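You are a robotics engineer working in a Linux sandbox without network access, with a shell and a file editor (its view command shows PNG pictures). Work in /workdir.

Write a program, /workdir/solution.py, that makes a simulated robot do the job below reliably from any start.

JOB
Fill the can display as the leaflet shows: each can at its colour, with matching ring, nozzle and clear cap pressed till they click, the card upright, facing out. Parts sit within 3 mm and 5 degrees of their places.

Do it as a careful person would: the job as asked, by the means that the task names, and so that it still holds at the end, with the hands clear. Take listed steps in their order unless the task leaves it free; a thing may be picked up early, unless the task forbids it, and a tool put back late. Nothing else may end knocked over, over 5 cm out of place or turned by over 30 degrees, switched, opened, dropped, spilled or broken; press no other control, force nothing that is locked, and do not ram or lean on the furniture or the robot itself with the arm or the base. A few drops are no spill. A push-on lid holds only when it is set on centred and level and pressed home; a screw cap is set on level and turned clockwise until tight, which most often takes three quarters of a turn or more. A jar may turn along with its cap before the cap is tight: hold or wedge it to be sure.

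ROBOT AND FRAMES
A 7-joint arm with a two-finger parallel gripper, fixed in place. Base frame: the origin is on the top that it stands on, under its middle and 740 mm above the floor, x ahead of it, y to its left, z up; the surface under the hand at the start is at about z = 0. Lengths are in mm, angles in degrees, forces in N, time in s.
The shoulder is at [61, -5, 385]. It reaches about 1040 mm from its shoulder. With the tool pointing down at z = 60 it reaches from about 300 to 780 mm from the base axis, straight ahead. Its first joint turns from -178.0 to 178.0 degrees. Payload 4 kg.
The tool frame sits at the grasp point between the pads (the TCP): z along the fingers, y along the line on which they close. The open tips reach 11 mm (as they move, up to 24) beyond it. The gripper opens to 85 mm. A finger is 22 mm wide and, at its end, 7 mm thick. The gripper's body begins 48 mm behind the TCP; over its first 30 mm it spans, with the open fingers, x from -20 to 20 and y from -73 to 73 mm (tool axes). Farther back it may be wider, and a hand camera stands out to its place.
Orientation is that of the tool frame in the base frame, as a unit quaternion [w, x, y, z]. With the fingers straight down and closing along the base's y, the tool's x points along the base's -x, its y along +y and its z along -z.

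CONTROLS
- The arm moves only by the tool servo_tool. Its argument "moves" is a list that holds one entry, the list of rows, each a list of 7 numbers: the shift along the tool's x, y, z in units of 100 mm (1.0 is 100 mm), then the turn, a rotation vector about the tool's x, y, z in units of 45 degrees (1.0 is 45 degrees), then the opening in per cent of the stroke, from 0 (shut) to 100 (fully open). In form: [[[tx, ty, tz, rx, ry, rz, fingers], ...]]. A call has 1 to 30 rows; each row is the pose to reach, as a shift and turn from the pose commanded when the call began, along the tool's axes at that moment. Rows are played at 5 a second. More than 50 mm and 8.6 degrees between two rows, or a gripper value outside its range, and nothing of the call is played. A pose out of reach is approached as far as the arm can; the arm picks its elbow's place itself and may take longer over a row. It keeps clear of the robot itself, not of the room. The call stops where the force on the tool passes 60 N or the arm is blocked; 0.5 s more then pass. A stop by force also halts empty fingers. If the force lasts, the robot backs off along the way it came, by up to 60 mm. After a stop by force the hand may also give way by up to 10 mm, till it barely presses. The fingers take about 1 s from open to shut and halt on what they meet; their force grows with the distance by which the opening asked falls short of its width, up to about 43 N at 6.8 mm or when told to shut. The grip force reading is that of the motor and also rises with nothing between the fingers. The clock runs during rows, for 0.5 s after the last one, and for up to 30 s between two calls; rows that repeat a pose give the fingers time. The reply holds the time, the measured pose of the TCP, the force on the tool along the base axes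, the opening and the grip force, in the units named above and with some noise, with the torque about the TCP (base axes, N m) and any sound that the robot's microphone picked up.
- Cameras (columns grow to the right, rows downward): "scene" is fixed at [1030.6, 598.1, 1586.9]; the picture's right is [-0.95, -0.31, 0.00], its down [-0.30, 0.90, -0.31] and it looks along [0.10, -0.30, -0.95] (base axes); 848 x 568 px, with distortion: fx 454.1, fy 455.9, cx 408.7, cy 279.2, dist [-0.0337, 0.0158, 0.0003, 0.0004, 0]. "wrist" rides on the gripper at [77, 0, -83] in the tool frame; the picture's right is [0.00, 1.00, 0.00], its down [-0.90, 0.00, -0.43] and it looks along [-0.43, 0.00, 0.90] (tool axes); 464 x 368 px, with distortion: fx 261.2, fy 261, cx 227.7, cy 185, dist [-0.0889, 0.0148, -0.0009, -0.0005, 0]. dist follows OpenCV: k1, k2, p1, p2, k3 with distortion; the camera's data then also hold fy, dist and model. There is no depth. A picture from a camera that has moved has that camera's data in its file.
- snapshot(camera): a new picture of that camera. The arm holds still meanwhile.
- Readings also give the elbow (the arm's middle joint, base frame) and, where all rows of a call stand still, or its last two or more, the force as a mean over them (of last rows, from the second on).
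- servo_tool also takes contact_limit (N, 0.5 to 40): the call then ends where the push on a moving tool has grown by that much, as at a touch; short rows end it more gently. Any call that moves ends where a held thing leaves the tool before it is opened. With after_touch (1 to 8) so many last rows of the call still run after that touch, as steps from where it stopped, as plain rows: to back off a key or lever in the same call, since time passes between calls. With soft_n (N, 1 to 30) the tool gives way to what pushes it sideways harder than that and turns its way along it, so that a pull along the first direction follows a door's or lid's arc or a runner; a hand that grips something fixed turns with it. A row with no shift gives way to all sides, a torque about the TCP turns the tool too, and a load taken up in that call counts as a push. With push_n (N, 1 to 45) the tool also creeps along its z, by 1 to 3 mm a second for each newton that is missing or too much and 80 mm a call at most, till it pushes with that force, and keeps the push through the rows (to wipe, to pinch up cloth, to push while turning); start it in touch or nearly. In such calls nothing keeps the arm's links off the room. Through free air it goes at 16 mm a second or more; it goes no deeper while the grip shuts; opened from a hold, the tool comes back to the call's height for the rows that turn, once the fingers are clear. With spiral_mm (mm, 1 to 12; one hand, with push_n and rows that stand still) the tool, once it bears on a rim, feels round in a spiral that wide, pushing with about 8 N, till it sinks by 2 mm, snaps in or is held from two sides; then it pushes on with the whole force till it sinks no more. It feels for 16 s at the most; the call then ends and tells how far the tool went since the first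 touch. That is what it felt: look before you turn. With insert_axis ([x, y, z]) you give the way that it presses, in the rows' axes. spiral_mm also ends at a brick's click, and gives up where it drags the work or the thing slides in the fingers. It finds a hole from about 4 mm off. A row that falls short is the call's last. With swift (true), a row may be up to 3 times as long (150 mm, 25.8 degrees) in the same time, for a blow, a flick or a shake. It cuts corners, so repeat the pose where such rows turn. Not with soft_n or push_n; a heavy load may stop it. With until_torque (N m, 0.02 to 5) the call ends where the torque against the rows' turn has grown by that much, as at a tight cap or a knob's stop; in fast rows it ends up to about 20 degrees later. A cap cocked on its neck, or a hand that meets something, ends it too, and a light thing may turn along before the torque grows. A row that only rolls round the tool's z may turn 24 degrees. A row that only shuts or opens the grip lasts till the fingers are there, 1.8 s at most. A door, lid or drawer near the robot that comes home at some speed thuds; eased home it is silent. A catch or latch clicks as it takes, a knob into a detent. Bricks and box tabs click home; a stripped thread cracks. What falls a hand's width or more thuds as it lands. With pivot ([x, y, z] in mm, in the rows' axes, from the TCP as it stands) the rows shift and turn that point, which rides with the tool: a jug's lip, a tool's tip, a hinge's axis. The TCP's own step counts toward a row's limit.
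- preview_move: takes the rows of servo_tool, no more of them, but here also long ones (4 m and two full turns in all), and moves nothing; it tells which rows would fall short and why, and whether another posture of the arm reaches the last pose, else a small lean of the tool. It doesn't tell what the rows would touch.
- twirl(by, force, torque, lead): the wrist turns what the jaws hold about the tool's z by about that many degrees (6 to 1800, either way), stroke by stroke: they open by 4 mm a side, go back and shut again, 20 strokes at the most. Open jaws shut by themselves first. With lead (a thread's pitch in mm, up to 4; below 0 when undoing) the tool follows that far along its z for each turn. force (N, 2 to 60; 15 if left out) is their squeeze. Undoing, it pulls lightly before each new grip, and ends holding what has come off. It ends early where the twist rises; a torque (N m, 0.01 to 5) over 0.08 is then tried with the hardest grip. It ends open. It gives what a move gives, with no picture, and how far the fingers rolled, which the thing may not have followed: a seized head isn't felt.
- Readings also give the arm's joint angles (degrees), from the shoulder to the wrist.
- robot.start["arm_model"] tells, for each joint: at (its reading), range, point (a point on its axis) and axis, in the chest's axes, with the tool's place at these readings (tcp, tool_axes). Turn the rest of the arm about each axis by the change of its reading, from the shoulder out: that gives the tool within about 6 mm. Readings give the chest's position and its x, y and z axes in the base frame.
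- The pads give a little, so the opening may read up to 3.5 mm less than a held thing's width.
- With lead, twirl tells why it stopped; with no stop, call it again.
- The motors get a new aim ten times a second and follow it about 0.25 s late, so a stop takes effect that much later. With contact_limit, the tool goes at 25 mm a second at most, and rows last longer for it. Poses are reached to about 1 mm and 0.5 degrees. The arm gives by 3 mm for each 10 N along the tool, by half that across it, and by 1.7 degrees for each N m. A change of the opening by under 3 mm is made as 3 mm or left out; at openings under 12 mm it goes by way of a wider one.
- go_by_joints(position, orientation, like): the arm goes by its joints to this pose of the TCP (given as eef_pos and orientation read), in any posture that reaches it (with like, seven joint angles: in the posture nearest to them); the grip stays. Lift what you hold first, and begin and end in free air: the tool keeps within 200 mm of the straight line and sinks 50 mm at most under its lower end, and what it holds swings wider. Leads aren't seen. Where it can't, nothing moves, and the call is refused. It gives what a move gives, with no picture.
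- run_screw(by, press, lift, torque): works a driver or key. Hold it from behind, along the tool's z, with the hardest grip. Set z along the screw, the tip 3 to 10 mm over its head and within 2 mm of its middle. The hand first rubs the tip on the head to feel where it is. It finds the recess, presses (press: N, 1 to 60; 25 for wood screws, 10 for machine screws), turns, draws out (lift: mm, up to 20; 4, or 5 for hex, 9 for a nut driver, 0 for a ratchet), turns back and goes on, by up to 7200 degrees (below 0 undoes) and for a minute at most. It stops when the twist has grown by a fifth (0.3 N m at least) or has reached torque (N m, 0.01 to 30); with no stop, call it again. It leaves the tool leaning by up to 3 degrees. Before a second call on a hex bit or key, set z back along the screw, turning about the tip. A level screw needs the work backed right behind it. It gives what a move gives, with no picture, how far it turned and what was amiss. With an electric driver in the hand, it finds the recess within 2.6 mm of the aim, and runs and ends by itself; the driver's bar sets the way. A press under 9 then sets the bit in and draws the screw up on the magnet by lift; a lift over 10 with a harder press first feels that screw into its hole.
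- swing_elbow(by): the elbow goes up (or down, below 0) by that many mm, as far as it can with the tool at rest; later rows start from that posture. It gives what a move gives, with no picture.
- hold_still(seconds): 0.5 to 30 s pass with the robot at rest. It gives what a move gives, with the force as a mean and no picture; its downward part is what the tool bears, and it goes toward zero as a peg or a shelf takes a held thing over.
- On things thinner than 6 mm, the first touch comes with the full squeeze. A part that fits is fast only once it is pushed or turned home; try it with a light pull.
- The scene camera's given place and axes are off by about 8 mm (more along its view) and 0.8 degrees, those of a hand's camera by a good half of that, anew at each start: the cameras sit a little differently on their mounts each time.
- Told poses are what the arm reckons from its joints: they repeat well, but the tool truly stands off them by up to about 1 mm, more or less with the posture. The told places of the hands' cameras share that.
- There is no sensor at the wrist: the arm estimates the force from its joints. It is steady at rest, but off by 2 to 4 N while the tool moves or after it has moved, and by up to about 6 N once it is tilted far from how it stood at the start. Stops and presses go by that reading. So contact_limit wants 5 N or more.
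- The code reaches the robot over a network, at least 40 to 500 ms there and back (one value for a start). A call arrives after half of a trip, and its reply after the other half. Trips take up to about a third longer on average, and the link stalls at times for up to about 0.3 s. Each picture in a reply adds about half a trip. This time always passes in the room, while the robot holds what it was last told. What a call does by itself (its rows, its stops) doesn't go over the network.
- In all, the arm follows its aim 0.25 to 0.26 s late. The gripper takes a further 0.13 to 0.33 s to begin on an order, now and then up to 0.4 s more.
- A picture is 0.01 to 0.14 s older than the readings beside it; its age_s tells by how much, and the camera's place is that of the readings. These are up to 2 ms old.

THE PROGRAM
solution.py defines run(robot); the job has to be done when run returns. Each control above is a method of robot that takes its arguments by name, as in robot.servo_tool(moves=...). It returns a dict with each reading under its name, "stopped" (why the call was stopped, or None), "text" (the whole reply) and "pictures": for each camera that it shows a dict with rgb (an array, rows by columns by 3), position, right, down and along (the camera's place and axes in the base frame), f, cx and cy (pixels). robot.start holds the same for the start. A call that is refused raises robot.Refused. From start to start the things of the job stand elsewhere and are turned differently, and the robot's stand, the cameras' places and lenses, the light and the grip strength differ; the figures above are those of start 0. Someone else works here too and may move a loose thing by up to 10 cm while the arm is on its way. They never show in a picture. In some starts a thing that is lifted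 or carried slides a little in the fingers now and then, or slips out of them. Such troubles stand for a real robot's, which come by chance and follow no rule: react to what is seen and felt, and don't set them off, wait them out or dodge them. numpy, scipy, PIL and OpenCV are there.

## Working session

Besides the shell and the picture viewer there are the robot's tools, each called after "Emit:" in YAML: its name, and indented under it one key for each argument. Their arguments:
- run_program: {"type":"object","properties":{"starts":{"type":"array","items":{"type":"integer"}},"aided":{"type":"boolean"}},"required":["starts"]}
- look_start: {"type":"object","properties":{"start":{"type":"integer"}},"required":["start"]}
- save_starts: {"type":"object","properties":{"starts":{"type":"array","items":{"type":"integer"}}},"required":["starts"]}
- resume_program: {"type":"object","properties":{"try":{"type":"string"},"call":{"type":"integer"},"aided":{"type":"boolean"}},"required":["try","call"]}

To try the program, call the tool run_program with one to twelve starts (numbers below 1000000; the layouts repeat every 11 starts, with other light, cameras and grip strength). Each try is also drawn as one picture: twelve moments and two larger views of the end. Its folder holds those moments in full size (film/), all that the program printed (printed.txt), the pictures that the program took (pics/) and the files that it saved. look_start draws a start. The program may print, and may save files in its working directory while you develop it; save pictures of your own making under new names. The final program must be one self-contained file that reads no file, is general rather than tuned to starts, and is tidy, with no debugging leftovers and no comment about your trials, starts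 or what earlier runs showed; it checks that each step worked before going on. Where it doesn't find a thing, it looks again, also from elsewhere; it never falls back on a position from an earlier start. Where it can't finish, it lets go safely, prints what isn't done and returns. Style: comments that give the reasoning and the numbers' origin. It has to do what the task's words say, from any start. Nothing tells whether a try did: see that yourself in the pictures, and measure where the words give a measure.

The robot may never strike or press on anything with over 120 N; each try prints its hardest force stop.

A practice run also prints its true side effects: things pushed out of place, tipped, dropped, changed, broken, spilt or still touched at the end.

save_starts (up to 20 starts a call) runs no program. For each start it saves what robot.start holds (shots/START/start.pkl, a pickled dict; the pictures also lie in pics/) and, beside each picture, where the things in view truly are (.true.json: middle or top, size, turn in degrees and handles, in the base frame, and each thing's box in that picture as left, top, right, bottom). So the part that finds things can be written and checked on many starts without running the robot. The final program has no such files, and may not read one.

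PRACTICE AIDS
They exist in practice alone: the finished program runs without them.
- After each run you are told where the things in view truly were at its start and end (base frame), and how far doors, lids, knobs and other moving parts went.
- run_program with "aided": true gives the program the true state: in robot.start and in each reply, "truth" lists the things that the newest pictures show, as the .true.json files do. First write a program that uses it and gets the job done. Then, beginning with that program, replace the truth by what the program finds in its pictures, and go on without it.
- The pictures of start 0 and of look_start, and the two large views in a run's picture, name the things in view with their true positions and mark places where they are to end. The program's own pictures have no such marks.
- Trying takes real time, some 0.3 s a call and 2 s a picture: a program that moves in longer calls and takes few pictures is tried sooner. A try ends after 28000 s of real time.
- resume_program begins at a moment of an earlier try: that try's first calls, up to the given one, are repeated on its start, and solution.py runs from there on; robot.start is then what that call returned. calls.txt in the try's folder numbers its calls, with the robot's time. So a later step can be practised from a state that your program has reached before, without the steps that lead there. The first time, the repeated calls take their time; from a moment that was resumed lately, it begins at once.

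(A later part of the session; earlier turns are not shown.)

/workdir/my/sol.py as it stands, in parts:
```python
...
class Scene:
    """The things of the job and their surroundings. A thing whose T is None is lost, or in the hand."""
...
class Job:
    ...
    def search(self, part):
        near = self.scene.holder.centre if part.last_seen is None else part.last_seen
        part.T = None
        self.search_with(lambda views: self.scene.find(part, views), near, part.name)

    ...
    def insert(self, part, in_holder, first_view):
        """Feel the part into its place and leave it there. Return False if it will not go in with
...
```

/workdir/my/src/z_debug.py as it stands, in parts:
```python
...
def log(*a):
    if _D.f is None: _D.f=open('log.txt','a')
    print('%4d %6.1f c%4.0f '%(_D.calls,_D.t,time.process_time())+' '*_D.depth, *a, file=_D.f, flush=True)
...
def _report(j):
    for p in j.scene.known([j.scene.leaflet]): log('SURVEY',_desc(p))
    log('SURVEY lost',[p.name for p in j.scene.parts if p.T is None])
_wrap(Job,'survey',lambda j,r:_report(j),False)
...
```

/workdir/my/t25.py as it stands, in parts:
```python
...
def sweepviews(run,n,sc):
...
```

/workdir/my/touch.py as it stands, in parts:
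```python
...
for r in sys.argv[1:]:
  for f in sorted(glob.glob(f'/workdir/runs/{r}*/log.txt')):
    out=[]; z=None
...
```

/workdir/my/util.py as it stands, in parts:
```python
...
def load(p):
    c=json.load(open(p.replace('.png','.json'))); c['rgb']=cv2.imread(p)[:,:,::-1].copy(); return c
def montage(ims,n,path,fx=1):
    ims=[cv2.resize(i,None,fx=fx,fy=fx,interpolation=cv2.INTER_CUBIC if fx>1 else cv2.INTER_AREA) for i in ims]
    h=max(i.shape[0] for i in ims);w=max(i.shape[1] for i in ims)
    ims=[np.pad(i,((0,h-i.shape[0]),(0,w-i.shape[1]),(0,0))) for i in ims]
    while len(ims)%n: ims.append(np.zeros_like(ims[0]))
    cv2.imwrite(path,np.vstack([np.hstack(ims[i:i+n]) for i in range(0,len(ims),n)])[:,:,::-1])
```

Emit:
run_program:
  starts: [22,23,24,25,26,27,28,29,30,31,32,16]
  aided: true

```text
start 22: the program ran to its end; ended at 15 s after 6 calls; force stops 0; side effects: none; picture: runs/019_start22/film.png
truly, at the start (base frame, mm): can display holder middle [505.0, 114.0, 15.0], turned -30.0 degrees; red pocket can middle [406.0, -227.0, 71.0], turned 144.0 degrees; yellow pocket can middle [510.0, -186.0, 71.0], turned -177.0 degrees; green pocket can middle [414.0, -133.0, 71.0], turned -153.0 degrees; blue pocket can middle [551.0, -112.0, 71.0], turned -168.0 degrees; display card middle [603.0, -178.0, 41.0], turned 83.0 degrees; red colour ring middle [538.0, 316.0, 14.0], turned 101.0 degrees; spray nozzle middle [605.0, 412.0, 16.0], turned 90.0 degrees; clear overcap middle [619.0, 516.0, 28.0], turned 80.0 degrees; yellow colour ring middle [366.0, 293.0, 6.0], turned 81.0 degrees; spray nozzle middle [528.0, 412.0, 16.0], turned 90.0 degrees; clear overcap middle [534.0, 460.0, 28.0], turned 177.0 degrees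; green colour ring middle [653.0, 432.0, 11.0], turned -86.0 degrees; spray nozzle middle [500.0, 415.0, 16.0], turned 170.0 degrees; clear overcap middle [384.0, 565.0, 20.0], turned 106.0 degrees; blue colour ring middle [464.0, 327.0, 14.0], turned 139.0 degrees
truly, at the end (base frame, mm): can display holder middle [505.0, 114.0, 15.0], turned -30.0 degrees; red pocket can middle [406.0, -227.0, 71.0], turned 144.0 degrees; yellow pocket can middle [510.0, -186.0, 71.0], turned -177.0 degrees; green pocket can middle [414.0, -133.0, 71.0], turned -153.0 degrees; blue pocket can middle [551.0, -112.0, 71.0], turned -168.0 degrees; display card middle [603.0, -178.0, 41.0], turned 83.0 degrees; red colour ring middle [538.0, 316.0, 14.0], turned 101.0 degrees; spray nozzle middle [605.0, 412.0, 16.0], turned 90.0 degrees; clear overcap middle [619.0, 516.0, 28.0], turned 80.0 degrees; yellow colour ring middle [366.0, 293.0, 6.0], turned 81.0 degrees; spray nozzle middle [528.0, 412.0, 16.0], turned 90.0 degrees; clear overcap middle [534.0, 460.0, 28.0], turned 177.0 degrees; green colour ring middle [653.0, 432.0, 11.0], turned -86.0 degrees; spray nozzle middle [500.0, 415.0, 16.0], turned 170.0 degrees; clear overcap middle [384.0, 565.0, 20.0], turned 106.0 degrees; blue colour ring middle [464.0, 327.0, 14.0], turned 139.0 degrees
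Stopped: the table is not in view.
Not done: red can, yellow can, green can, blue can, red ring, yellow ring, green ring, blue ring, nozzle, nozzle, nozzle, nozzle, cap, cap, cap, cap, card.

start 23: the program ran to its end; ended at 267 s after 95 calls; force stops 0; side effects: none; picture: runs/019_start23/film.png
truly, at the start (base frame, mm): can display holder middle [682.0, 90.0, 15.0], turned 124.0 degrees; red pocket can middle [806.0, -217.0, 71.0], turned -42.0 degrees; yellow pocket can middle [874.0, -147.0, 71.0], turned -116.0 degrees; green pocket can middle [656.0, -76.0, 22.0], turned -136.0 degrees; blue pocket can middle [787.0, -94.0, 71.0], turned -129.0 degrees; display card middle [909.0, -89.0, 41.0], turned 135.0 degrees; red colour ring middle [506.0, 250.0, 14.0], turned 57.0 degrees; spray nozzle middle [526.0, 330.0, 16.0], turned 135.0 degrees; clear overcap middle [467.0, 406.0, 28.0], turned 160.0 degrees; yellow colour ring middle [415.0, 88.0, 14.0], turned 93.0 degrees; spray nozzle middle [471.0, 276.0, 16.0], turned 135.0 degrees; clear overcap middle [407.0, 346.0, 28.0], turned -92.0 degrees; green colour ring middle [571.0, 285.0, 14.0], turned 135.0 degrees; spray nozzle middle [417.0, 222.0, 16.0], turned 135.0 degrees; clear overcap middle [298.0, 317.0, 20.0], turned -173.0 degrees; blue colour ring middle [455.0, 196.0, 14.0], turned -60.0 degrees
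truly, at the end (base frame, mm): can display holder middle [682.0, 90.0, 15.0], turned 124.0 degrees; red pocket can middle [806.0, -217.0, 71.0], turned -42.0 degrees; yellow pocket can middle [874.0, -147.0, 71.0], turned -116.0 degrees; green pocket can middle [656.0, -76.0, 22.0], turned -136.0 degrees; blue pocket can middle [787.0, -94.0, 71.0], turned -129.0 degrees; display card middle [909.0, -89.0, 41.0], turned 135.0 degrees; red colour ring middle [506.0, 250.0, 14.0], turned 57.0 degrees; spray nozzle middle [526.0, 330.0, 16.0], turned 135.0 degrees; clear overcap middle [467.0, 406.0, 28.0], turned 160.0 degrees; yellow colour ring middle [415.0, 88.0, 14.0], turned 93.0 degrees; spray nozzle middle [471.0, 276.0, 16.0], turned 135.0 degrees; clear overcap middle [407.0, 346.0, 28.0], turned -92.0 degrees; green colour ring middle [571.0, 285.0, 14.0], turned 135.0 degrees; spray nozzle middle [417.0, 222.0, 16.0], turned 135.0 degrees; clear overcap middle [298.0, 317.0, 20.0], turned -173.0 degrees; blue colour ring middle [455.0, 196.0, 14.0], turned -60.0 degrees
Not done: red can, yellow can, green can, blue can, red ring, yellow ring, green ring, blue ring, nozzle, nozzle, nozzle, nozzle, cap, cap, cap, cap, card.

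start 24: the program ran to its end; ended at 273 s after 103 calls; force stops 0; side effects: none; picture: runs/019_start24/film.png
truly, at the start (base frame, mm): can display holder middle [656.0, 69.0, 15.0], turned 23.0 degrees; red pocket can middle [778.0, -256.0, 71.0], turned 157.0 degrees; yellow pocket can middle [881.0, -172.0, 71.0], turned -45.0 degrees; green pocket can middle [743.0, -153.0, 71.0], turned -139.0 degrees; blue pocket can middle [787.0, -73.0, 71.0], turned -101.0 degrees; display card middle [898.0, -73.0, 41.0], turned 131.0 degrees; red colour ring middle [568.0, 200.0, 6.0], turned 72.0 degrees; spray nozzle middle [526.0, 331.0, 16.0], turned 135.0 degrees; clear overcap middle [453.0, 411.0, 28.0], turned 47.0 degrees; yellow colour ring middle [438.0, 87.0, 11.0], turned -14.0 degrees; spray nozzle middle [458.0, 235.0, 16.0], turned -43.0 degrees; clear overcap middle [356.0, 372.0, 20.0], turned 61.0 degrees; green colour ring middle [595.0, 267.0, 14.0], turned -142.0 degrees; spray nozzle middle [417.0, 222.0, 16.0], turned 135.0 degrees; clear overcap middle [244.0, 238.0, 23.0], turned 69.0 degrees; blue colour ring middle [479.0, 148.0, 14.0], turned 142.0 degrees
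truly, at the end (base frame, mm): can display holder middle [656.0, 69.0, 15.0], turned 23.0 degrees; red pocket can middle [778.0, -256.0, 71.0], turned 157.0 degrees; yellow pocket can middle [881.0, -172.0, 71.0], turned -45.0 degrees; green pocket can middle [743.0, -153.0, 71.0], turned -139.0 degrees; blue pocket can middle [787.0, -73.0, 71.0], turned -101.0 degrees; display card middle [898.0, -73.0, 41.0], turned 131.0 degrees; red colour ring middle [568.0, 200.0, 6.0], turned 72.0 degrees; spray nozzle middle [526.0, 331.0, 16.0], turned 135.0 degrees; clear overcap middle [453.0, 411.0, 28.0], turned 47.0 degrees; yellow colour ring middle [438.0, 87.0, 11.0], turned -14.0 degrees; spray nozzle middle [458.0, 235.0, 16.0], turned -43.0 degrees; clear overcap middle [356.0, 372.0, 20.0], turned 61.0 degrees; green colour ring middle [595.0, 267.0, 14.0], turned -142.0 degrees; spray nozzle middle [417.0, 222.0, 16.0], turned 135.0 degrees; clear overcap middle [244.0, 238.0, 23.0], turned 69.0 degrees; blue colour ring middle [479.0, 148.0, 14.0], turned 142.0 degrees
Not done: red can, yellow can, green can, blue can, red ring, yellow ring, green ring, blue ring, nozzle, nozzle, nozzle, nozzle, cap, cap, cap, cap, card.

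start 25: the program ran to its end; ended at 444 s after 167 calls; force stops 0; side effects: none; picture: runs/019_start25/film.png
truly, at the start (base frame, mm): can display holder middle [517.0, 191.0, 15.0], turned 173.0 degrees; red pocket can middle [699.0, -147.0, 71.0], turned 173.0 degrees; yellow pocket can middle [775.0, -70.0, 71.0], turned 113.0 degrees; green pocket can middle [616.0, -49.0, 71.0], turned -137.0 degrees; blue pocket can middle [664.0, 2.0, 71.0], turned 79.0 degrees; display card middle [768.0, 36.0, 41.0], turned 133.0 degrees; red colour ring middle [375.0, 372.0, 14.0], turned 135.0 degrees; spray nozzle middle [384.0, 472.0, 16.0], turned 135.0 degrees; clear overcap middle [173.0, 462.0, 20.0], turned -32.0 degrees; yellow colour ring middle [266.0, 263.0, 14.0], turned 135.0 degrees; spray nozzle middle [322.0, 449.0, 16.0], turned -38.0 degrees; clear overcap middle [278.0, 470.0, 28.0], turned 135.0 degrees; green colour ring middle [449.0, 453.0, 14.0], turned -109.0 degrees; spray nozzle middle [270.0, 353.0, 16.0], turned 67.0 degrees; clear overcap middle [314.0, 530.0, 28.0], turned -164.0 degrees; blue colour ring middle [321.0, 318.0, 14.0], turned 135.0 degrees
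truly, at the end (base frame, mm): can display holder middle [517.0, 191.0, 15.0], turned 173.0 degrees; red pocket can middle [699.0, -147.0, 71.0], turned 173.0 degrees; yellow pocket can middle [775.0, -70.0, 71.0], turned 113.0 degrees; green pocket can middle [616.0, -49.0, 71.0], turned -137.0 degrees; blue pocket can middle [664.0, 2.0, 71.0], turned 79.0 degrees; display card middle [768.0, 36.0, 41.0], turned 133.0 degrees; red colour ring middle [375.0, 372.0, 14.0], turned 135.0 degrees; spray nozzle middle [384.0, 472.0, 16.0], turned 135.0 degrees; clear overcap middle [173.0, 462.0, 20.0], turned -32.0 degrees; yellow colour ring middle [266.0, 263.0, 14.0], turned 135.0 degrees; spray nozzle middle [322.0, 449.0, 16.0], turned -38.0 degrees; clear overcap middle [278.0, 470.0, 28.0], turned 135.0 degrees; green colour ring middle [449.0, 453.0, 14.0], turned -109.0 degrees; spray nozzle middle [270.0, 353.0, 16.0], turned 67.0 degrees; clear overcap middle [314.0, 530.0, 28.0], turned -164.0 degrees; blue colour ring middle [321.0, 318.0, 14.0], turned 135.0 degrees
Not done: red can, yellow can, green can, blue can, red ring, yellow ring, green ring, blue ring, nozzle, nozzle, nozzle, nozzle, cap, cap, cap, cap, card.

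start 26: the program ran to its end; ended at 15 s after 7 calls; force stops 0; side effects: none; picture: runs/019_start26/film.png
truly, at the start (base frame, mm): can display holder middle [557.0, 90.0, 15.0], turned 141.0 degrees; red pocket can middle [763.0, -201.0, 71.0], turned 144.0 degrees; yellow pocket can middle [820.0, -102.0, 71.0], turned -136.0 degrees; green pocket can middle [684.0, -85.0, 71.0], turned 131.0 degrees; blue pocket can middle [761.0, -42.0, 71.0], turned -136.0 degrees; display card middle [851.0, -13.0, 41.0], turned 134.0 degrees; red colour ring middle [456.0, 266.0, 14.0], turned -95.0 degrees; spray nozzle middle [380.0, 405.0, 16.0], turned -117.0 degrees; clear overcap middle [323.0, 421.0, 28.0], turned -65.0 degrees; yellow colour ring middle [337.0, 193.0, 14.0], turned 135.0 degrees; spray nozzle middle [365.0, 342.0, 16.0], turned 5.0 degrees; clear overcap middle [351.0, 504.0, 20.0], turned -123.0 degrees; green colour ring middle [525.0, 340.0, 14.0], turned 41.0 degrees; spray nozzle middle [352.0, 280.0, 16.0], turned -172.0 degrees; clear overcap middle [204.0, 358.0, 20.0], turned 63.0 degrees; blue colour ring middle [390.0, 237.0, 14.0], turned -129.0 degrees
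truly, at the end (base frame, mm): can display holder middle [557.0, 90.0, 15.0], turned 141.0 degrees; red pocket can middle [763.0, -201.0, 71.0], turned 144.0 degrees; yellow pocket can middle [820.0, -102.0, 71.0], turned -136.0 degrees; green pocket can middle [684.0, -85.0, 71.0], turned 131.0 degrees; blue pocket can middle [761.0, -42.0, 71.0], turned -136.0 degrees; display card middle [851.0, -13.0, 41.0], turned 134.0 degrees; red colour ring middle [456.0, 266.0, 14.0], turned -95.0 degrees; spray nozzle middle [380.0, 405.0, 16.0], turned -117.0 degrees; clear overcap middle [323.0, 421.0, 28.0], turned -65.0 degrees; yellow colour ring middle [337.0, 193.0, 14.0], turned 135.0 degrees; spray nozzle middle [365.0, 342.0, 16.0], turned 5.0 degrees; clear overcap middle [351.0, 504.0, 20.0], turned -123.0 degrees; green colour ring middle [525.0, 340.0, 14.0], turned 41.0 degrees; spray nozzle middle [352.0, 280.0, 16.0], turned -172.0 degrees; clear overcap middle [204.0, 358.0, 20.0], turned 63.0 degrees; blue colour ring middle [390.0, 237.0, 14.0], turned -129.0 degrees
Stopped: the table is not in view.
Not done: red can, yellow can, green can, blue can, red ring, yellow ring, green ring, blue ring, nozzle, nozzle, nozzle, nozzle, cap, cap, cap, cap, card.

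start 27: the program ran to its end; ended at 350 s after 133 calls; force stops 0; side effects: none; picture: runs/019_start27/film.png
truly, at the start (base frame, mm): can display holder middle [622.0, 51.0, 15.0], turned -8.0 degrees; red pocket can middle [819.0, -225.0, 71.0], turned 79.0 degrees; yellow pocket can middle [889.0, -305.0, 63.0], turned 169.0 degrees; green pocket can middle [741.0, -165.0, 71.0], turned 121.0 degrees; blue pocket can middle [790.0, -103.0, 71.0], turned 162.0 degrees; display card middle [896.0, -50.0, 41.0], turned 138.0 degrees; red colour ring middle [511.0, 221.0, 14.0], turned 17.0 degrees; spray nozzle middle [526.0, 330.0, 16.0], turned 135.0 degrees; clear overcap middle [432.0, 406.0, 26.0], turned -29.0 degrees; yellow colour ring middle [383.0, 117.0, 14.0], turned 27.0 degrees; spray nozzle middle [501.0, 296.0, 16.0], turned -47.0 degrees; clear overcap middle [296.0, 313.0, 20.0], turned -146.0 degrees; green colour ring middle [628.0, 283.0, 10.0], turned 44.0 degrees; spray nozzle middle [422.0, 197.0, 16.0], turned 162.0 degrees; clear overcap middle [363.0, 257.0, 28.0], turned 49.0 degrees; blue colour ring middle [448.0, 151.0, 14.0], turned -83.0 degrees
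truly, at the end (base frame, mm): can display holder middle [622.0, 51.0, 15.0], turned -8.0 degrees; red pocket can middle [819.0, -225.0, 71.0], turned 79.0 degrees; yellow pocket can middle [889.0, -305.0, 63.0], turned 169.0 degrees; green pocket can middle [741.0, -165.0, 71.0], turned 121.0 degrees; blue pocket can middle [790.0, -103.0, 71.0], turned 162.0 degrees; display card middle [896.0, -50.0, 41.0], turned 138.0 degrees; red colour ring middle [511.0, 221.0, 14.0], turned 17.0 degrees; spray nozzle middle [526.0, 330.0, 16.0], turned 135.0 degrees; clear overcap middle [432.0, 406.0, 26.0], turned -29.0 degrees; yellow colour ring middle [383.0, 117.0, 14.0], turned 27.0 degrees; spray nozzle middle [501.0, 296.0, 16.0], turned -47.0 degrees; clear overcap middle [296.0, 313.0, 20.0], turned -146.0 degrees; green colour ring middle [628.0, 283.0, 10.0], turned 44.0 degrees; spray nozzle middle [422.0, 197.0, 16.0], turned 162.0 degrees; clear overcap middle [363.0, 257.0, 28.0], turned 49.0 degrees; blue colour ring middle [448.0, 151.0, 14.0], turned -83.0 degrees
Not done: red can, yellow can, green can, blue can, red ring, yellow ring, green ring, blue ring, nozzle, nozzle, nozzle, nozzle, cap, cap, cap, cap, card.

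start 28: the program ran to its end; ended at 267 s after 101 calls; force stops 0; side effects: none; picture: runs/019_start28/film.png
truly, at the start (base frame, mm): can display holder middle [362.0, 320.0, 15.0], turned -172.0 degrees; red pocket can middle [254.0, 0.0, 71.0], turned -35.0 degrees; yellow pocket can middle [356.0, 13.0, 71.0], turned 172.0 degrees; green pocket can middle [273.0, 140.0, 71.0], turned -53.0 degrees; blue pocket can middle [353.0, 144.0, 71.0], turned 148.0 degrees; display card middle [446.0, 43.0, 41.0], turned 82.0 degrees; red colour ring middle [401.0, 561.0, 14.0], turned 88.0 degrees; spray nozzle middle [455.0, 612.0, 16.0], turned 90.0 degrees; clear overcap middle [292.0, 761.0, 20.0], turned -63.0 degrees; yellow colour ring middle [215.0, 527.0, 14.0], turned -49.0 degrees; spray nozzle middle [378.0, 612.0, 16.0], turned 90.0 degrees; clear overcap middle [379.0, 686.0, 28.0], turned 90.0 degrees; green colour ring middle [502.0, 549.0, 11.0], turned 165.0 degrees; spray nozzle middle [301.0, 612.0, 16.0], turned 90.0 degrees; clear overcap middle [452.0, 683.0, 28.0], turned -146.0 degrees; blue colour ring middle [301.0, 548.0, 14.0], turned 90.0 degrees
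truly, at the end (base frame, mm): can display holder middle [362.0, 320.0, 15.0], turned -172.0 degrees; red pocket can middle [254.0, 0.0, 71.0], turned -35.0 degrees; yellow pocket can middle [356.0, 13.0, 71.0], turned 172.0 degrees; green pocket can middle [273.0, 140.0, 71.0], turned -53.0 degrees; blue pocket can middle [353.0, 144.0, 71.0], turned 148.0 degrees; display card middle [446.0, 43.0, 41.0], turned 82.0 degrees; red colour ring middle [401.0, 561.0, 14.0], turned 88.0 degrees; spray nozzle middle [455.0, 612.0, 16.0], turned 90.0 degrees; clear overcap middle [292.0, 761.0, 20.0], turned -63.0 degrees; yellow colour ring middle [215.0, 527.0, 14.0], turned -49.0 degrees; spray nozzle middle [378.0, 612.0, 16.0], turned 90.0 degrees; clear overcap middle [379.0, 686.0, 28.0], turned 90.0 degrees; green colour ring middle [502.0, 549.0, 11.0], turned 165.0 degrees; spray nozzle middle [301.0, 612.0, 16.0], turned 90.0 degrees; clear overcap middle [452.0, 683.0, 28.0], turned -146.0 degrees; blue colour ring middle [301.0, 548.0, 14.0], turned 90.0 degrees
Not done: red can, yellow can, green can, blue can, red ring, yellow ring, green ring, blue ring, nozzle, nozzle, nozzle, nozzle, cap, cap, cap, cap, card.

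start 29: the program ran to its end; ended at 263 s after 99 calls; force stops 0; side effects: none; picture: runs/019_start29/film.png
truly, at the start (base frame, mm): can display holder middle [384.0, 344.0, 15.0], turned 71.0 degrees; red pocket can middle [281.0, -119.0, 22.0], turned -179.0 degrees; yellow pocket can middle [363.0, -72.0, 63.0], turned 46.0 degrees; green pocket can middle [267.0, 132.0, 71.0], turned 137.0 degrees; blue pocket can middle [392.0, 132.0, 71.0], turned 112.0 degrees; display card middle [441.0, 49.0, 41.0], turned 87.0 degrees; red colour ring middle [364.0, 550.0, 14.0], turned -74.0 degrees; spray nozzle middle [456.0, 612.0, 16.0], turned 90.0 degrees; clear overcap middle [415.0, 759.0, 20.0], turned 4.0 degrees; yellow colour ring middle [225.0, 548.0, 14.0], turned 90.0 degrees; spray nozzle middle [369.0, 617.0, 16.0], turned 145.0 degrees; clear overcap middle [456.0, 693.0, 28.0], turned 5.0 degrees; green colour ring middle [456.0, 548.0, 14.0], turned 90.0 degrees; spray nozzle middle [302.0, 612.0, 16.0], turned 90.0 degrees; clear overcap middle [254.0, 676.0, 28.0], turned -45.0 degrees; blue colour ring middle [302.0, 548.0, 14.0], turned 90.0 degrees
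truly, at the end (base frame, mm): can display holder middle [384.0, 344.0, 15.0], turned 71.0 degrees; red pocket can middle [281.0, -119.0, 22.0], turned -179.0 degrees; yellow pocket can middle [363.0, -72.0, 63.0], turned 46.0 degrees; green pocket can middle [267.0, 132.0, 71.0], turned 137.0 degrees; blue pocket can middle [392.0, 132.0, 71.0], turned 112.0 degrees; display card middle [441.0, 49.0, 41.0], turned 87.0 degrees; red colour ring middle [364.0, 550.0, 14.0], turned -74.0 degrees; spray nozzle middle [456.0, 612.0, 16.0], turned 90.0 degrees; clear overcap middle [415.0, 759.0, 20.0], turned 4.0 degrees; yellow colour ring middle [225.0, 548.0, 14.0], turned 90.0 degrees; spray nozzle middle [369.0, 617.0, 16.0], turned 145.0 degrees; clear overcap middle [456.0, 693.0, 28.0], turned 5.0 degrees; green colour ring middle [456.0, 548.0, 14.0], turned 90.0 degrees; spray nozzle middle [302.0, 612.0, 16.0], turned 90.0 degrees; clear overcap middle [254.0, 676.0, 28.0], turned -45.0 degrees; blue colour ring middle [302.0, 548.0, 14.0], turned 90.0 degrees
Not done: red can, yellow can, green can, blue can, red ring, yellow ring, green ring, blue ring, nozzle, nozzle, nozzle, nozzle, cap, cap, cap, cap, card.

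start 30: the program ran to its end; ended at 303 s after 114 calls; force stops 0; side effects: none; picture: runs/019_start30/film.png
truly, at the start (base frame, mm): can display holder middle [655.0, 55.0, 15.0], turned -112.0 degrees; red pocket can middle [822.0, -254.0, 71.0], turned -3.0 degrees; yellow pocket can middle [878.0, -170.0, 71.0], turned 26.0 degrees; green pocket can middle [719.0, -143.0, 71.0], turned 118.0 degrees; blue pocket can middle [770.0, -80.0, 71.0], turned 101.0 degrees; display card middle [867.0, -50.0, 41.0], turned 144.0 degrees; red colour ring middle [541.0, 241.0, 14.0], turned -13.0 degrees; spray nozzle middle [526.0, 330.0, 16.0], turned 135.0 degrees; clear overcap middle [425.0, 437.0, 20.0], turned 101.0 degrees; yellow colour ring middle [428.0, 76.0, 10.0], turned 149.0 degrees; spray nozzle middle [431.0, 266.0, 16.0], turned -141.0 degrees; clear overcap middle [419.0, 328.0, 28.0], turned 135.0 degrees; green colour ring middle [623.0, 285.0, 11.0], turned -120.0 degrees; spray nozzle middle [448.0, 199.0, 16.0], turned -63.0 degrees; clear overcap middle [251.0, 249.0, 20.0], turned -97.0 degrees; blue colour ring middle [530.0, 139.0, 6.0], turned -53.0 degrees
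truly, at the end (base frame, mm): can display holder middle [655.0, 55.0, 15.0], turned -112.0 degrees; red pocket can middle [822.0, -254.0, 71.0], turned -3.0 degrees; yellow pocket can middle [878.0, -170.0, 71.0], turned 26.0 degrees; green pocket can middle [719.0, -143.0, 71.0], turned 118.0 degrees; blue pocket can middle [770.0, -80.0, 71.0], turned 101.0 degrees; display card middle [867.0, -50.0, 41.0], turned 144.0 degrees; red colour ring middle [541.0, 241.0, 14.0], turned -13.0 degrees; spray nozzle middle [526.0, 330.0, 16.0], turned 135.0 degrees; clear overcap middle [425.0, 437.0, 20.0], turned 101.0 degrees; yellow colour ring middle [428.0, 76.0, 10.0], turned 149.0 degrees; spray nozzle middle [431.0, 266.0, 16.0], turned -141.0 degrees; clear overcap middle [419.0, 328.0, 28.0], turned 135.0 degrees; green colour ring middle [623.0, 285.0, 11.0], turned -120.0 degrees; spray nozzle middle [448.0, 199.0, 16.0], turned -63.0 degrees; clear overcap middle [251.0, 249.0, 20.0], turned -97.0 degrees; blue colour ring middle [530.0, 139.0, 6.0], turned -53.0 degrees
Not done: red can, yellow can, green can, blue can, red ring, yellow ring, green ring, blue ring, nozzle, nozzle, nozzle, nozzle, cap, cap, cap, cap, card.

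start 31: the program ran to its end; ended at 234 s after 108 calls; force stops 0; side effects: none; picture: runs/019_start31/film.png
truly, at the start (base frame, mm): can display holder middle [592.0, 116.0, 15.0], turned -150.0 degrees; red pocket can middle [822.0, -307.0, 22.0], turned 43.0 degrees; yellow pocket can middle [833.0, -211.0, 63.0], turned -49.0 degrees; green pocket can middle [677.0, -131.0, 71.0], turned 142.0 degrees; blue pocket can middle [748.0, -48.0, 71.0], turned -135.0 degrees; display card middle [838.0, -18.0, 41.0], turned 135.0 degrees; red colour ring middle [446.0, 301.0, 14.0], turned 135.0 degrees; spray nozzle middle [438.0, 421.0, 16.0], turned -150.0 degrees; clear overcap middle [392.0, 471.0, 28.0], turned -150.0 degrees; yellow colour ring middle [360.0, 118.0, 6.0], turned 42.0 degrees; spray nozzle middle [383.0, 378.0, 16.0], turned 49.0 degrees; clear overcap middle [268.0, 392.0, 25.0], turned 12.0 degrees; green colour ring middle [517.0, 408.0, 10.0], turned 34.0 degrees; spray nozzle middle [366.0, 282.0, 16.0], turned 131.0 degrees; clear overcap middle [180.0, 344.0, 20.0], turned -179.0 degrees; blue colour ring middle [400.0, 203.0, 12.0], turned -24.0 degrees
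truly, at the end (base frame, mm): can display holder middle [592.0, 116.0, 15.0], turned -150.0 degrees; red pocket can middle [822.0, -307.0, 22.0], turned 43.0 degrees; yellow pocket can middle [833.0, -211.0, 63.0], turned -49.0 degrees; green pocket can middle [677.0, -131.0, 71.0], turned 142.0 degrees; blue pocket can middle [748.0, -48.0, 71.0], turned -135.0 degrees; display card middle [838.0, -18.0, 41.0], turned 135.0 degrees; red colour ring middle [446.0, 301.0, 14.0], turned 135.0 degrees; spray nozzle middle [438.0, 421.0, 16.0], turned -150.0 degrees; clear overcap middle [392.0, 471.0, 28.0], turned -150.0 degrees; yellow colour ring middle [360.0, 118.0, 6.0], turned 42.0 degrees; spray nozzle middle [383.0, 378.0, 16.0], turned 49.0 degrees; clear overcap middle [268.0, 392.0, 25.0], turned 12.0 degrees; green colour ring middle [517.0, 408.0, 10.0], turned 34.0 degrees; spray nozzle middle [366.0, 282.0, 16.0], turned 131.0 degrees; clear overcap middle [180.0, 344.0, 20.0], turned -179.0 degrees; blue colour ring middle [400.0, 203.0, 12.0], turned -24.0 degrees
Not done: red can, yellow can, green can, blue can, red ring, yellow ring, green ring, blue ring, nozzle, nozzle, nozzle, nozzle, cap, cap, cap, cap, card.

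start 32: the program ran to its end; ended at 575 s after 255 calls; force stops 0; side effects: none; picture: runs/019_start32/film.png
truly, at the start (base frame, mm): can display holder middle [461.0, -103.0, 15.0], turned 123.0 degrees; red pocket can middle [191.0, -244.0, 71.0], turned -101.0 degrees; yellow pocket can middle [120.0, -306.0, 63.0], turned -113.0 degrees; green pocket can middle [260.0, -205.0, 71.0], turned 137.0 degrees; blue pocket can middle [321.0, -240.0, 71.0], turned -19.0 degrees; display card middle [354.0, -351.0, 41.0], turned 47.0 degrees; red colour ring middle [635.0, 33.0, 14.0], turned -23.0 degrees; spray nozzle middle [755.0, 40.0, 16.0], turned 45.0 degrees; clear overcap middle [805.0, 142.0, 28.0], turned -173.0 degrees; yellow colour ring middle [546.0, 158.0, 14.0], turned 45.0 degrees; spray nozzle middle [741.0, 95.0, 16.0], turned -28.0 degrees; clear overcap middle [674.0, 223.0, 28.0], turned 60.0 degrees; green colour ring middle [675.0, -30.0, 11.0], turned 19.0 degrees; spray nozzle middle [649.0, 171.0, 16.0], turned -73.0 degrees; clear overcap middle [769.0, 245.0, 20.0], turned -171.0 degrees; blue colour ring middle [600.0, 118.0, 14.0], turned -134.0 degrees
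truly, at the end (base frame, mm): can display holder middle [461.0, -103.0, 15.0], turned 123.0 degrees; red pocket can middle [191.0, -244.0, 71.0], turned -101.0 degrees; yellow pocket can middle [120.0, -306.0, 63.0], turned -113.0 degrees; green pocket can middle [260.0, -205.0, 71.0], turned 137.0 degrees; blue pocket can middle [321.0, -240.0, 71.0], turned -19.0 degrees; display card middle [354.0, -351.0, 41.0], turned 47.0 degrees; red colour ring middle [635.0, 33.0, 14.0], turned -23.0 degrees; spray nozzle middle [755.0, 40.0, 16.0], turned 45.0 degrees; clear overcap middle [805.0, 142.0, 28.0], turned -173.0 degrees; yellow colour ring middle [546.0, 158.0, 14.0], turned 45.0 degrees; spray nozzle middle [741.0, 95.0, 16.0], turned -28.0 degrees; clear overcap middle [674.0, 223.0, 28.0], turned 60.0 degrees; green colour ring middle [675.0, -30.0, 11.0], turned 19.0 degrees; spray nozzle middle [649.0, 171.0, 16.0], turned -73.0 degrees; clear overcap middle [769.0, 245.0, 20.0], turned -171.0 degrees; blue colour ring middle [600.0, 118.0, 14.0], turned -134.0 degrees
Not done: red can, yellow can, green can, blue can, red ring, yellow ring, green ring, blue ring, nozzle, nozzle, nozzle, nozzle, cap, cap, cap, cap, card.

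start 16: the program ran to its end; ended at 361 s after 143 calls; force stops 0; side effects: none; picture: runs/019_start16/film.png
truly, at the start (base frame, mm): can display holder middle [622.0, 51.0, 15.0], turned -8.0 degrees; red pocket can middle [819.0, -224.0, 71.0], turned 79.0 degrees; yellow pocket can middle [889.0, -304.0, 63.0], turned 169.0 degrees; green pocket can middle [741.0, -165.0, 71.0], turned 121.0 degrees; blue pocket can middle [790.0, -103.0, 71.0], turned 162.0 degrees; display card middle [896.0, -50.0, 41.0], turned 138.0 degrees; red colour ring middle [511.0, 221.0, 14.0], turned 17.0 degrees; spray nozzle middle [526.0, 331.0, 16.0], turned 135.0 degrees; clear overcap middle [432.0, 407.0, 26.0], turned -29.0 degrees; yellow colour ring middle [383.0, 117.0, 14.0], turned 27.0 degrees; spray nozzle middle [501.0, 296.0, 16.0], turned -47.0 degrees; clear overcap middle [296.0, 313.0, 20.0], turned -146.0 degrees; green colour ring middle [628.0, 283.0, 10.0], turned 45.0 degrees; spray nozzle middle [422.0, 197.0, 16.0], turned 162.0 degrees; clear overcap middle [363.0, 257.0, 28.0], turned 49.0 degrees; blue colour ring middle [448.0, 151.0, 14.0], turned -83.0 degrees
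truly, at the end (base frame, mm): can display holder middle [622.0, 51.0, 15.0], turned -8.0 degrees; red pocket can middle [819.0, -224.0, 71.0], turned 79.0 degrees; yellow pocket can middle [889.0, -304.0, 63.0], turned 169.0 degrees; green pocket can middle [741.0, -165.0, 71.0], turned 121.0 degrees; blue pocket can middle [790.0, -103.0, 71.0], turned 162.0 degrees; display card middle [896.0, -50.0, 41.0], turned 138.0 degrees; red colour ring middle [511.0, 221.0, 14.0], turned 17.0 degrees; spray nozzle middle [526.0, 331.0, 16.0], turned 135.0 degrees; clear overcap middle [432.0, 407.0, 26.0], turned -29.0 degrees; yellow colour ring middle [383.0, 117.0, 14.0], turned 27.0 degrees; spray nozzle middle [501.0, 296.0, 16.0], turned -47.0 degrees; clear overcap middle [296.0, 313.0, 20.0], turned -146.0 degrees; green colour ring middle [628.0, 283.0, 10.0], turned 45.0 degrees; spray nozzle middle [422.0, 197.0, 16.0], turned 162.0 degrees; clear overcap middle [363.0, 257.0, 28.0], turned 49.0 degrees; blue colour ring middle [448.0, 151.0, 14.0], turned -83.0 degrees
Not done: red can, yellow can, green can, blue can, red ring, yellow ring, green ring, blue ring, nozzle, nozzle, nozzle, nozzle, cap, cap, cap, cap, card.
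```

```bash
cd /workdir/runs; for d in 019_*; do echo -n "$d $(stat -c %w $d/log.txt | cut -c12-19) $(stat -c %y $d/log.txt | cut -c12-19) "; tail -n 1 $d/log.txt; done; cd ../my; cat > sv.py <<'E'
# summary of survey / inspect errors: python sv.py RUNPREFIX
import glob,re,sys,numpy as np
for d in sorted(glob.glob('/workdir/runs/%s*'%sys.argv[1])):
    out=[]; npic=0
    for l in open(d+'/log.txt'):
        w=l.split(); n=w[0]
        npic+=' pic ' in l
        if ' leaflet [' in l: out.append('L%s/%d'%(max(float(x) for x in re.search(r'\[(.*?)\]',l).group(1).split()),npic))
        if 'SURVEY lost' in l: out.append('[%d pics] lost%s'%(npic,l.split('lost')[1].strip()))
        if '> search' in l or 'TROUBLE' in l or 'Trace' in l: out.append(n+':'+re.sub(r'^.*c *\d+ +','',l.strip())[:50])
        m=re.search(r' = (.*?) \[(.*?)\] t(\d+) y\S+ ERR \[(.*?)\] tilt (\d+)/(\d+)( dyaw(\S+))?',l)
        if m:
            e=np.array([float(x) for x in m.group(4).split()]); dt=int(m.group(5))-int(m.group(6)); dy=float(m.group(8) or 0)
            far=np.linalg.norm(e)>25
            if (not far and (np.linalg.norm(e)>2.5 or abs(dt)>4 or abs(dy)>2)) or far and (int(m.group(5)) or m.group(1) not in('nozzle','cap')): out.append('%s:%s %s t%s/%s'%(n,m.group(1),(e if not far else np.array([float(x) for x in m.group(2).split()])).round().astype(int),m.group(5),'?' if far else m.group(6))+(' dy%.0f'%dy if abs(dy)>2 else ''))
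    print(d.split('_')[-1],' | '.join(out))
E
python sv.py 019
```

```text
019_start16 23:29:51 23:40:28  143  360.5 c  67  END
019_start22 23:31:05 23:31:23    6   14.7 c   0  END
019_start23 23:29:50 23:38:22   95  266.9 c  57  END
019_start24 23:28:59 23:37:50  103  272.4 c  56  END
019_start25 23:30:59 23:42:34  167  444.4 c  71  END
019_start26 23:29:48 23:30:16    7   15.2 c   0  END
019_start27 23:29:52 23:40:10  133  349.6 c  62  END
019_start28 23:28:59 23:37:42  101  267.2 c  60  END
019_start29 23:31:06 23:38:56   99  262.7 c  59  END
019_start30 23:28:58 23:38:31  114  302.5 c  60  END
019_start31 23:28:57 23:37:01  108  234.1 c  60  END
019_start32 23:31:05 23:45:10  255  574.5 c  68  END
start16 L119.2/5 | [15 pics] lost[] | 41:> search blue can | 89:nozzle [322 134   7] t90/? | 101:> search nozzle | 118:> search nozzle | 132:> search red can
start22 5:!! TROUBLE the table is not in view
start23 L130.8/5 | [14 pics] lost[]
start24 L155.0/5 | [14 pics] lost[] | 75:> search yellow ring
start25 L141.2/7 | [16 pics] lost[] | 94:> search cap | 111:> search cap | 156:!! TROUBLE the cap cannot be made out
start26 6:!! TROUBLE the table is not in view
start27 L160.6/5 | [15 pics] lost[] | 41:> search blue can | 89:nozzle [323 135   7] t90/? | 98:> search nozzle | 124:> search red can
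start28 L130.8/6 | [15 pics] lost[] | 54:green ring [-1 -2  1] t27/16
start29 L157.9/6 | [15 pics] lost[]
start30 L138.1/5 | [14 pics] lost[] | 62:> search nozzle | 92:> search yellow ring
start31 L145.1/6 | [18 pics] lost[]
start32 L131.0/3 | [13 pics] lost['yellow ring', 'blue ring'] | 40:> search yellow can | 56:> search yellow ring | 81:yellow ring [ 117 -311   15] t24/? | 87:> search blue ring | 149:!! TROUBLE the blue ring is nowhere to be seen | 153:> search yellow can | 170:> search yellow can
```

```bash
cd /workdir/my; cat > t32.py <<'E'
from t25 import *
ims=[]
for run in sys.argv[1:]:
    sc=Scene(); vs=sweepviews(run,3,sc)
    for v in vs: ims.append(v.rgb)
montage(ims,3,'a.png')
E
python t32.py 019_start22 019_start26 019_start32 019_start25; python - <<'E'
import pickle,glob
import numpy as np,sys
sys.path.insert(0,'/workdir/my')
for d in sorted(glob.glob('/workdir/runs/01[6-9]*')):
    try:
        S=pickle.load(open(d+'/states.pkl','rb')); print(d[-11:],S[max(S)]['tint'].round(3),end='; ')
    except Exception as e: print(d,e)
E
```

```text
/016_start0 [-0.045 -0.117]; /016_start1 [-0.066 -0.121]; /016_start5 [-0.032 -0.105]; /016_start7 [-0.046 -0.091]; /017_start0 [-0.045 -0.117]; 018_start12 [-0.064 -0.068]; 018_start16 [-0.058 -0.131]; 018_start18 [-0.017 -0.13 ]; 018_start20 [-0.022 -0.127]; 019_start16 [-0.057 -0.13 ]; 019_start22 [-0.06 -0.13]; 019_start23 [-0.075 -0.139]; 019_start24 [-0.02  -0.195]; 019_start25 [-0.044 -0.154]; 019_start26 [-0.06 -0.13]; 019_start27 [-0.022 -0.16 ]; 019_start28 [-0.024 -0.121]; 019_start29 [-0.029 -0.122]; 019_start30 [-0.055 -0.095]; 019_start31 [-0.113 -0.049]; 019_start32 [-0.046 -0.117]; 
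```

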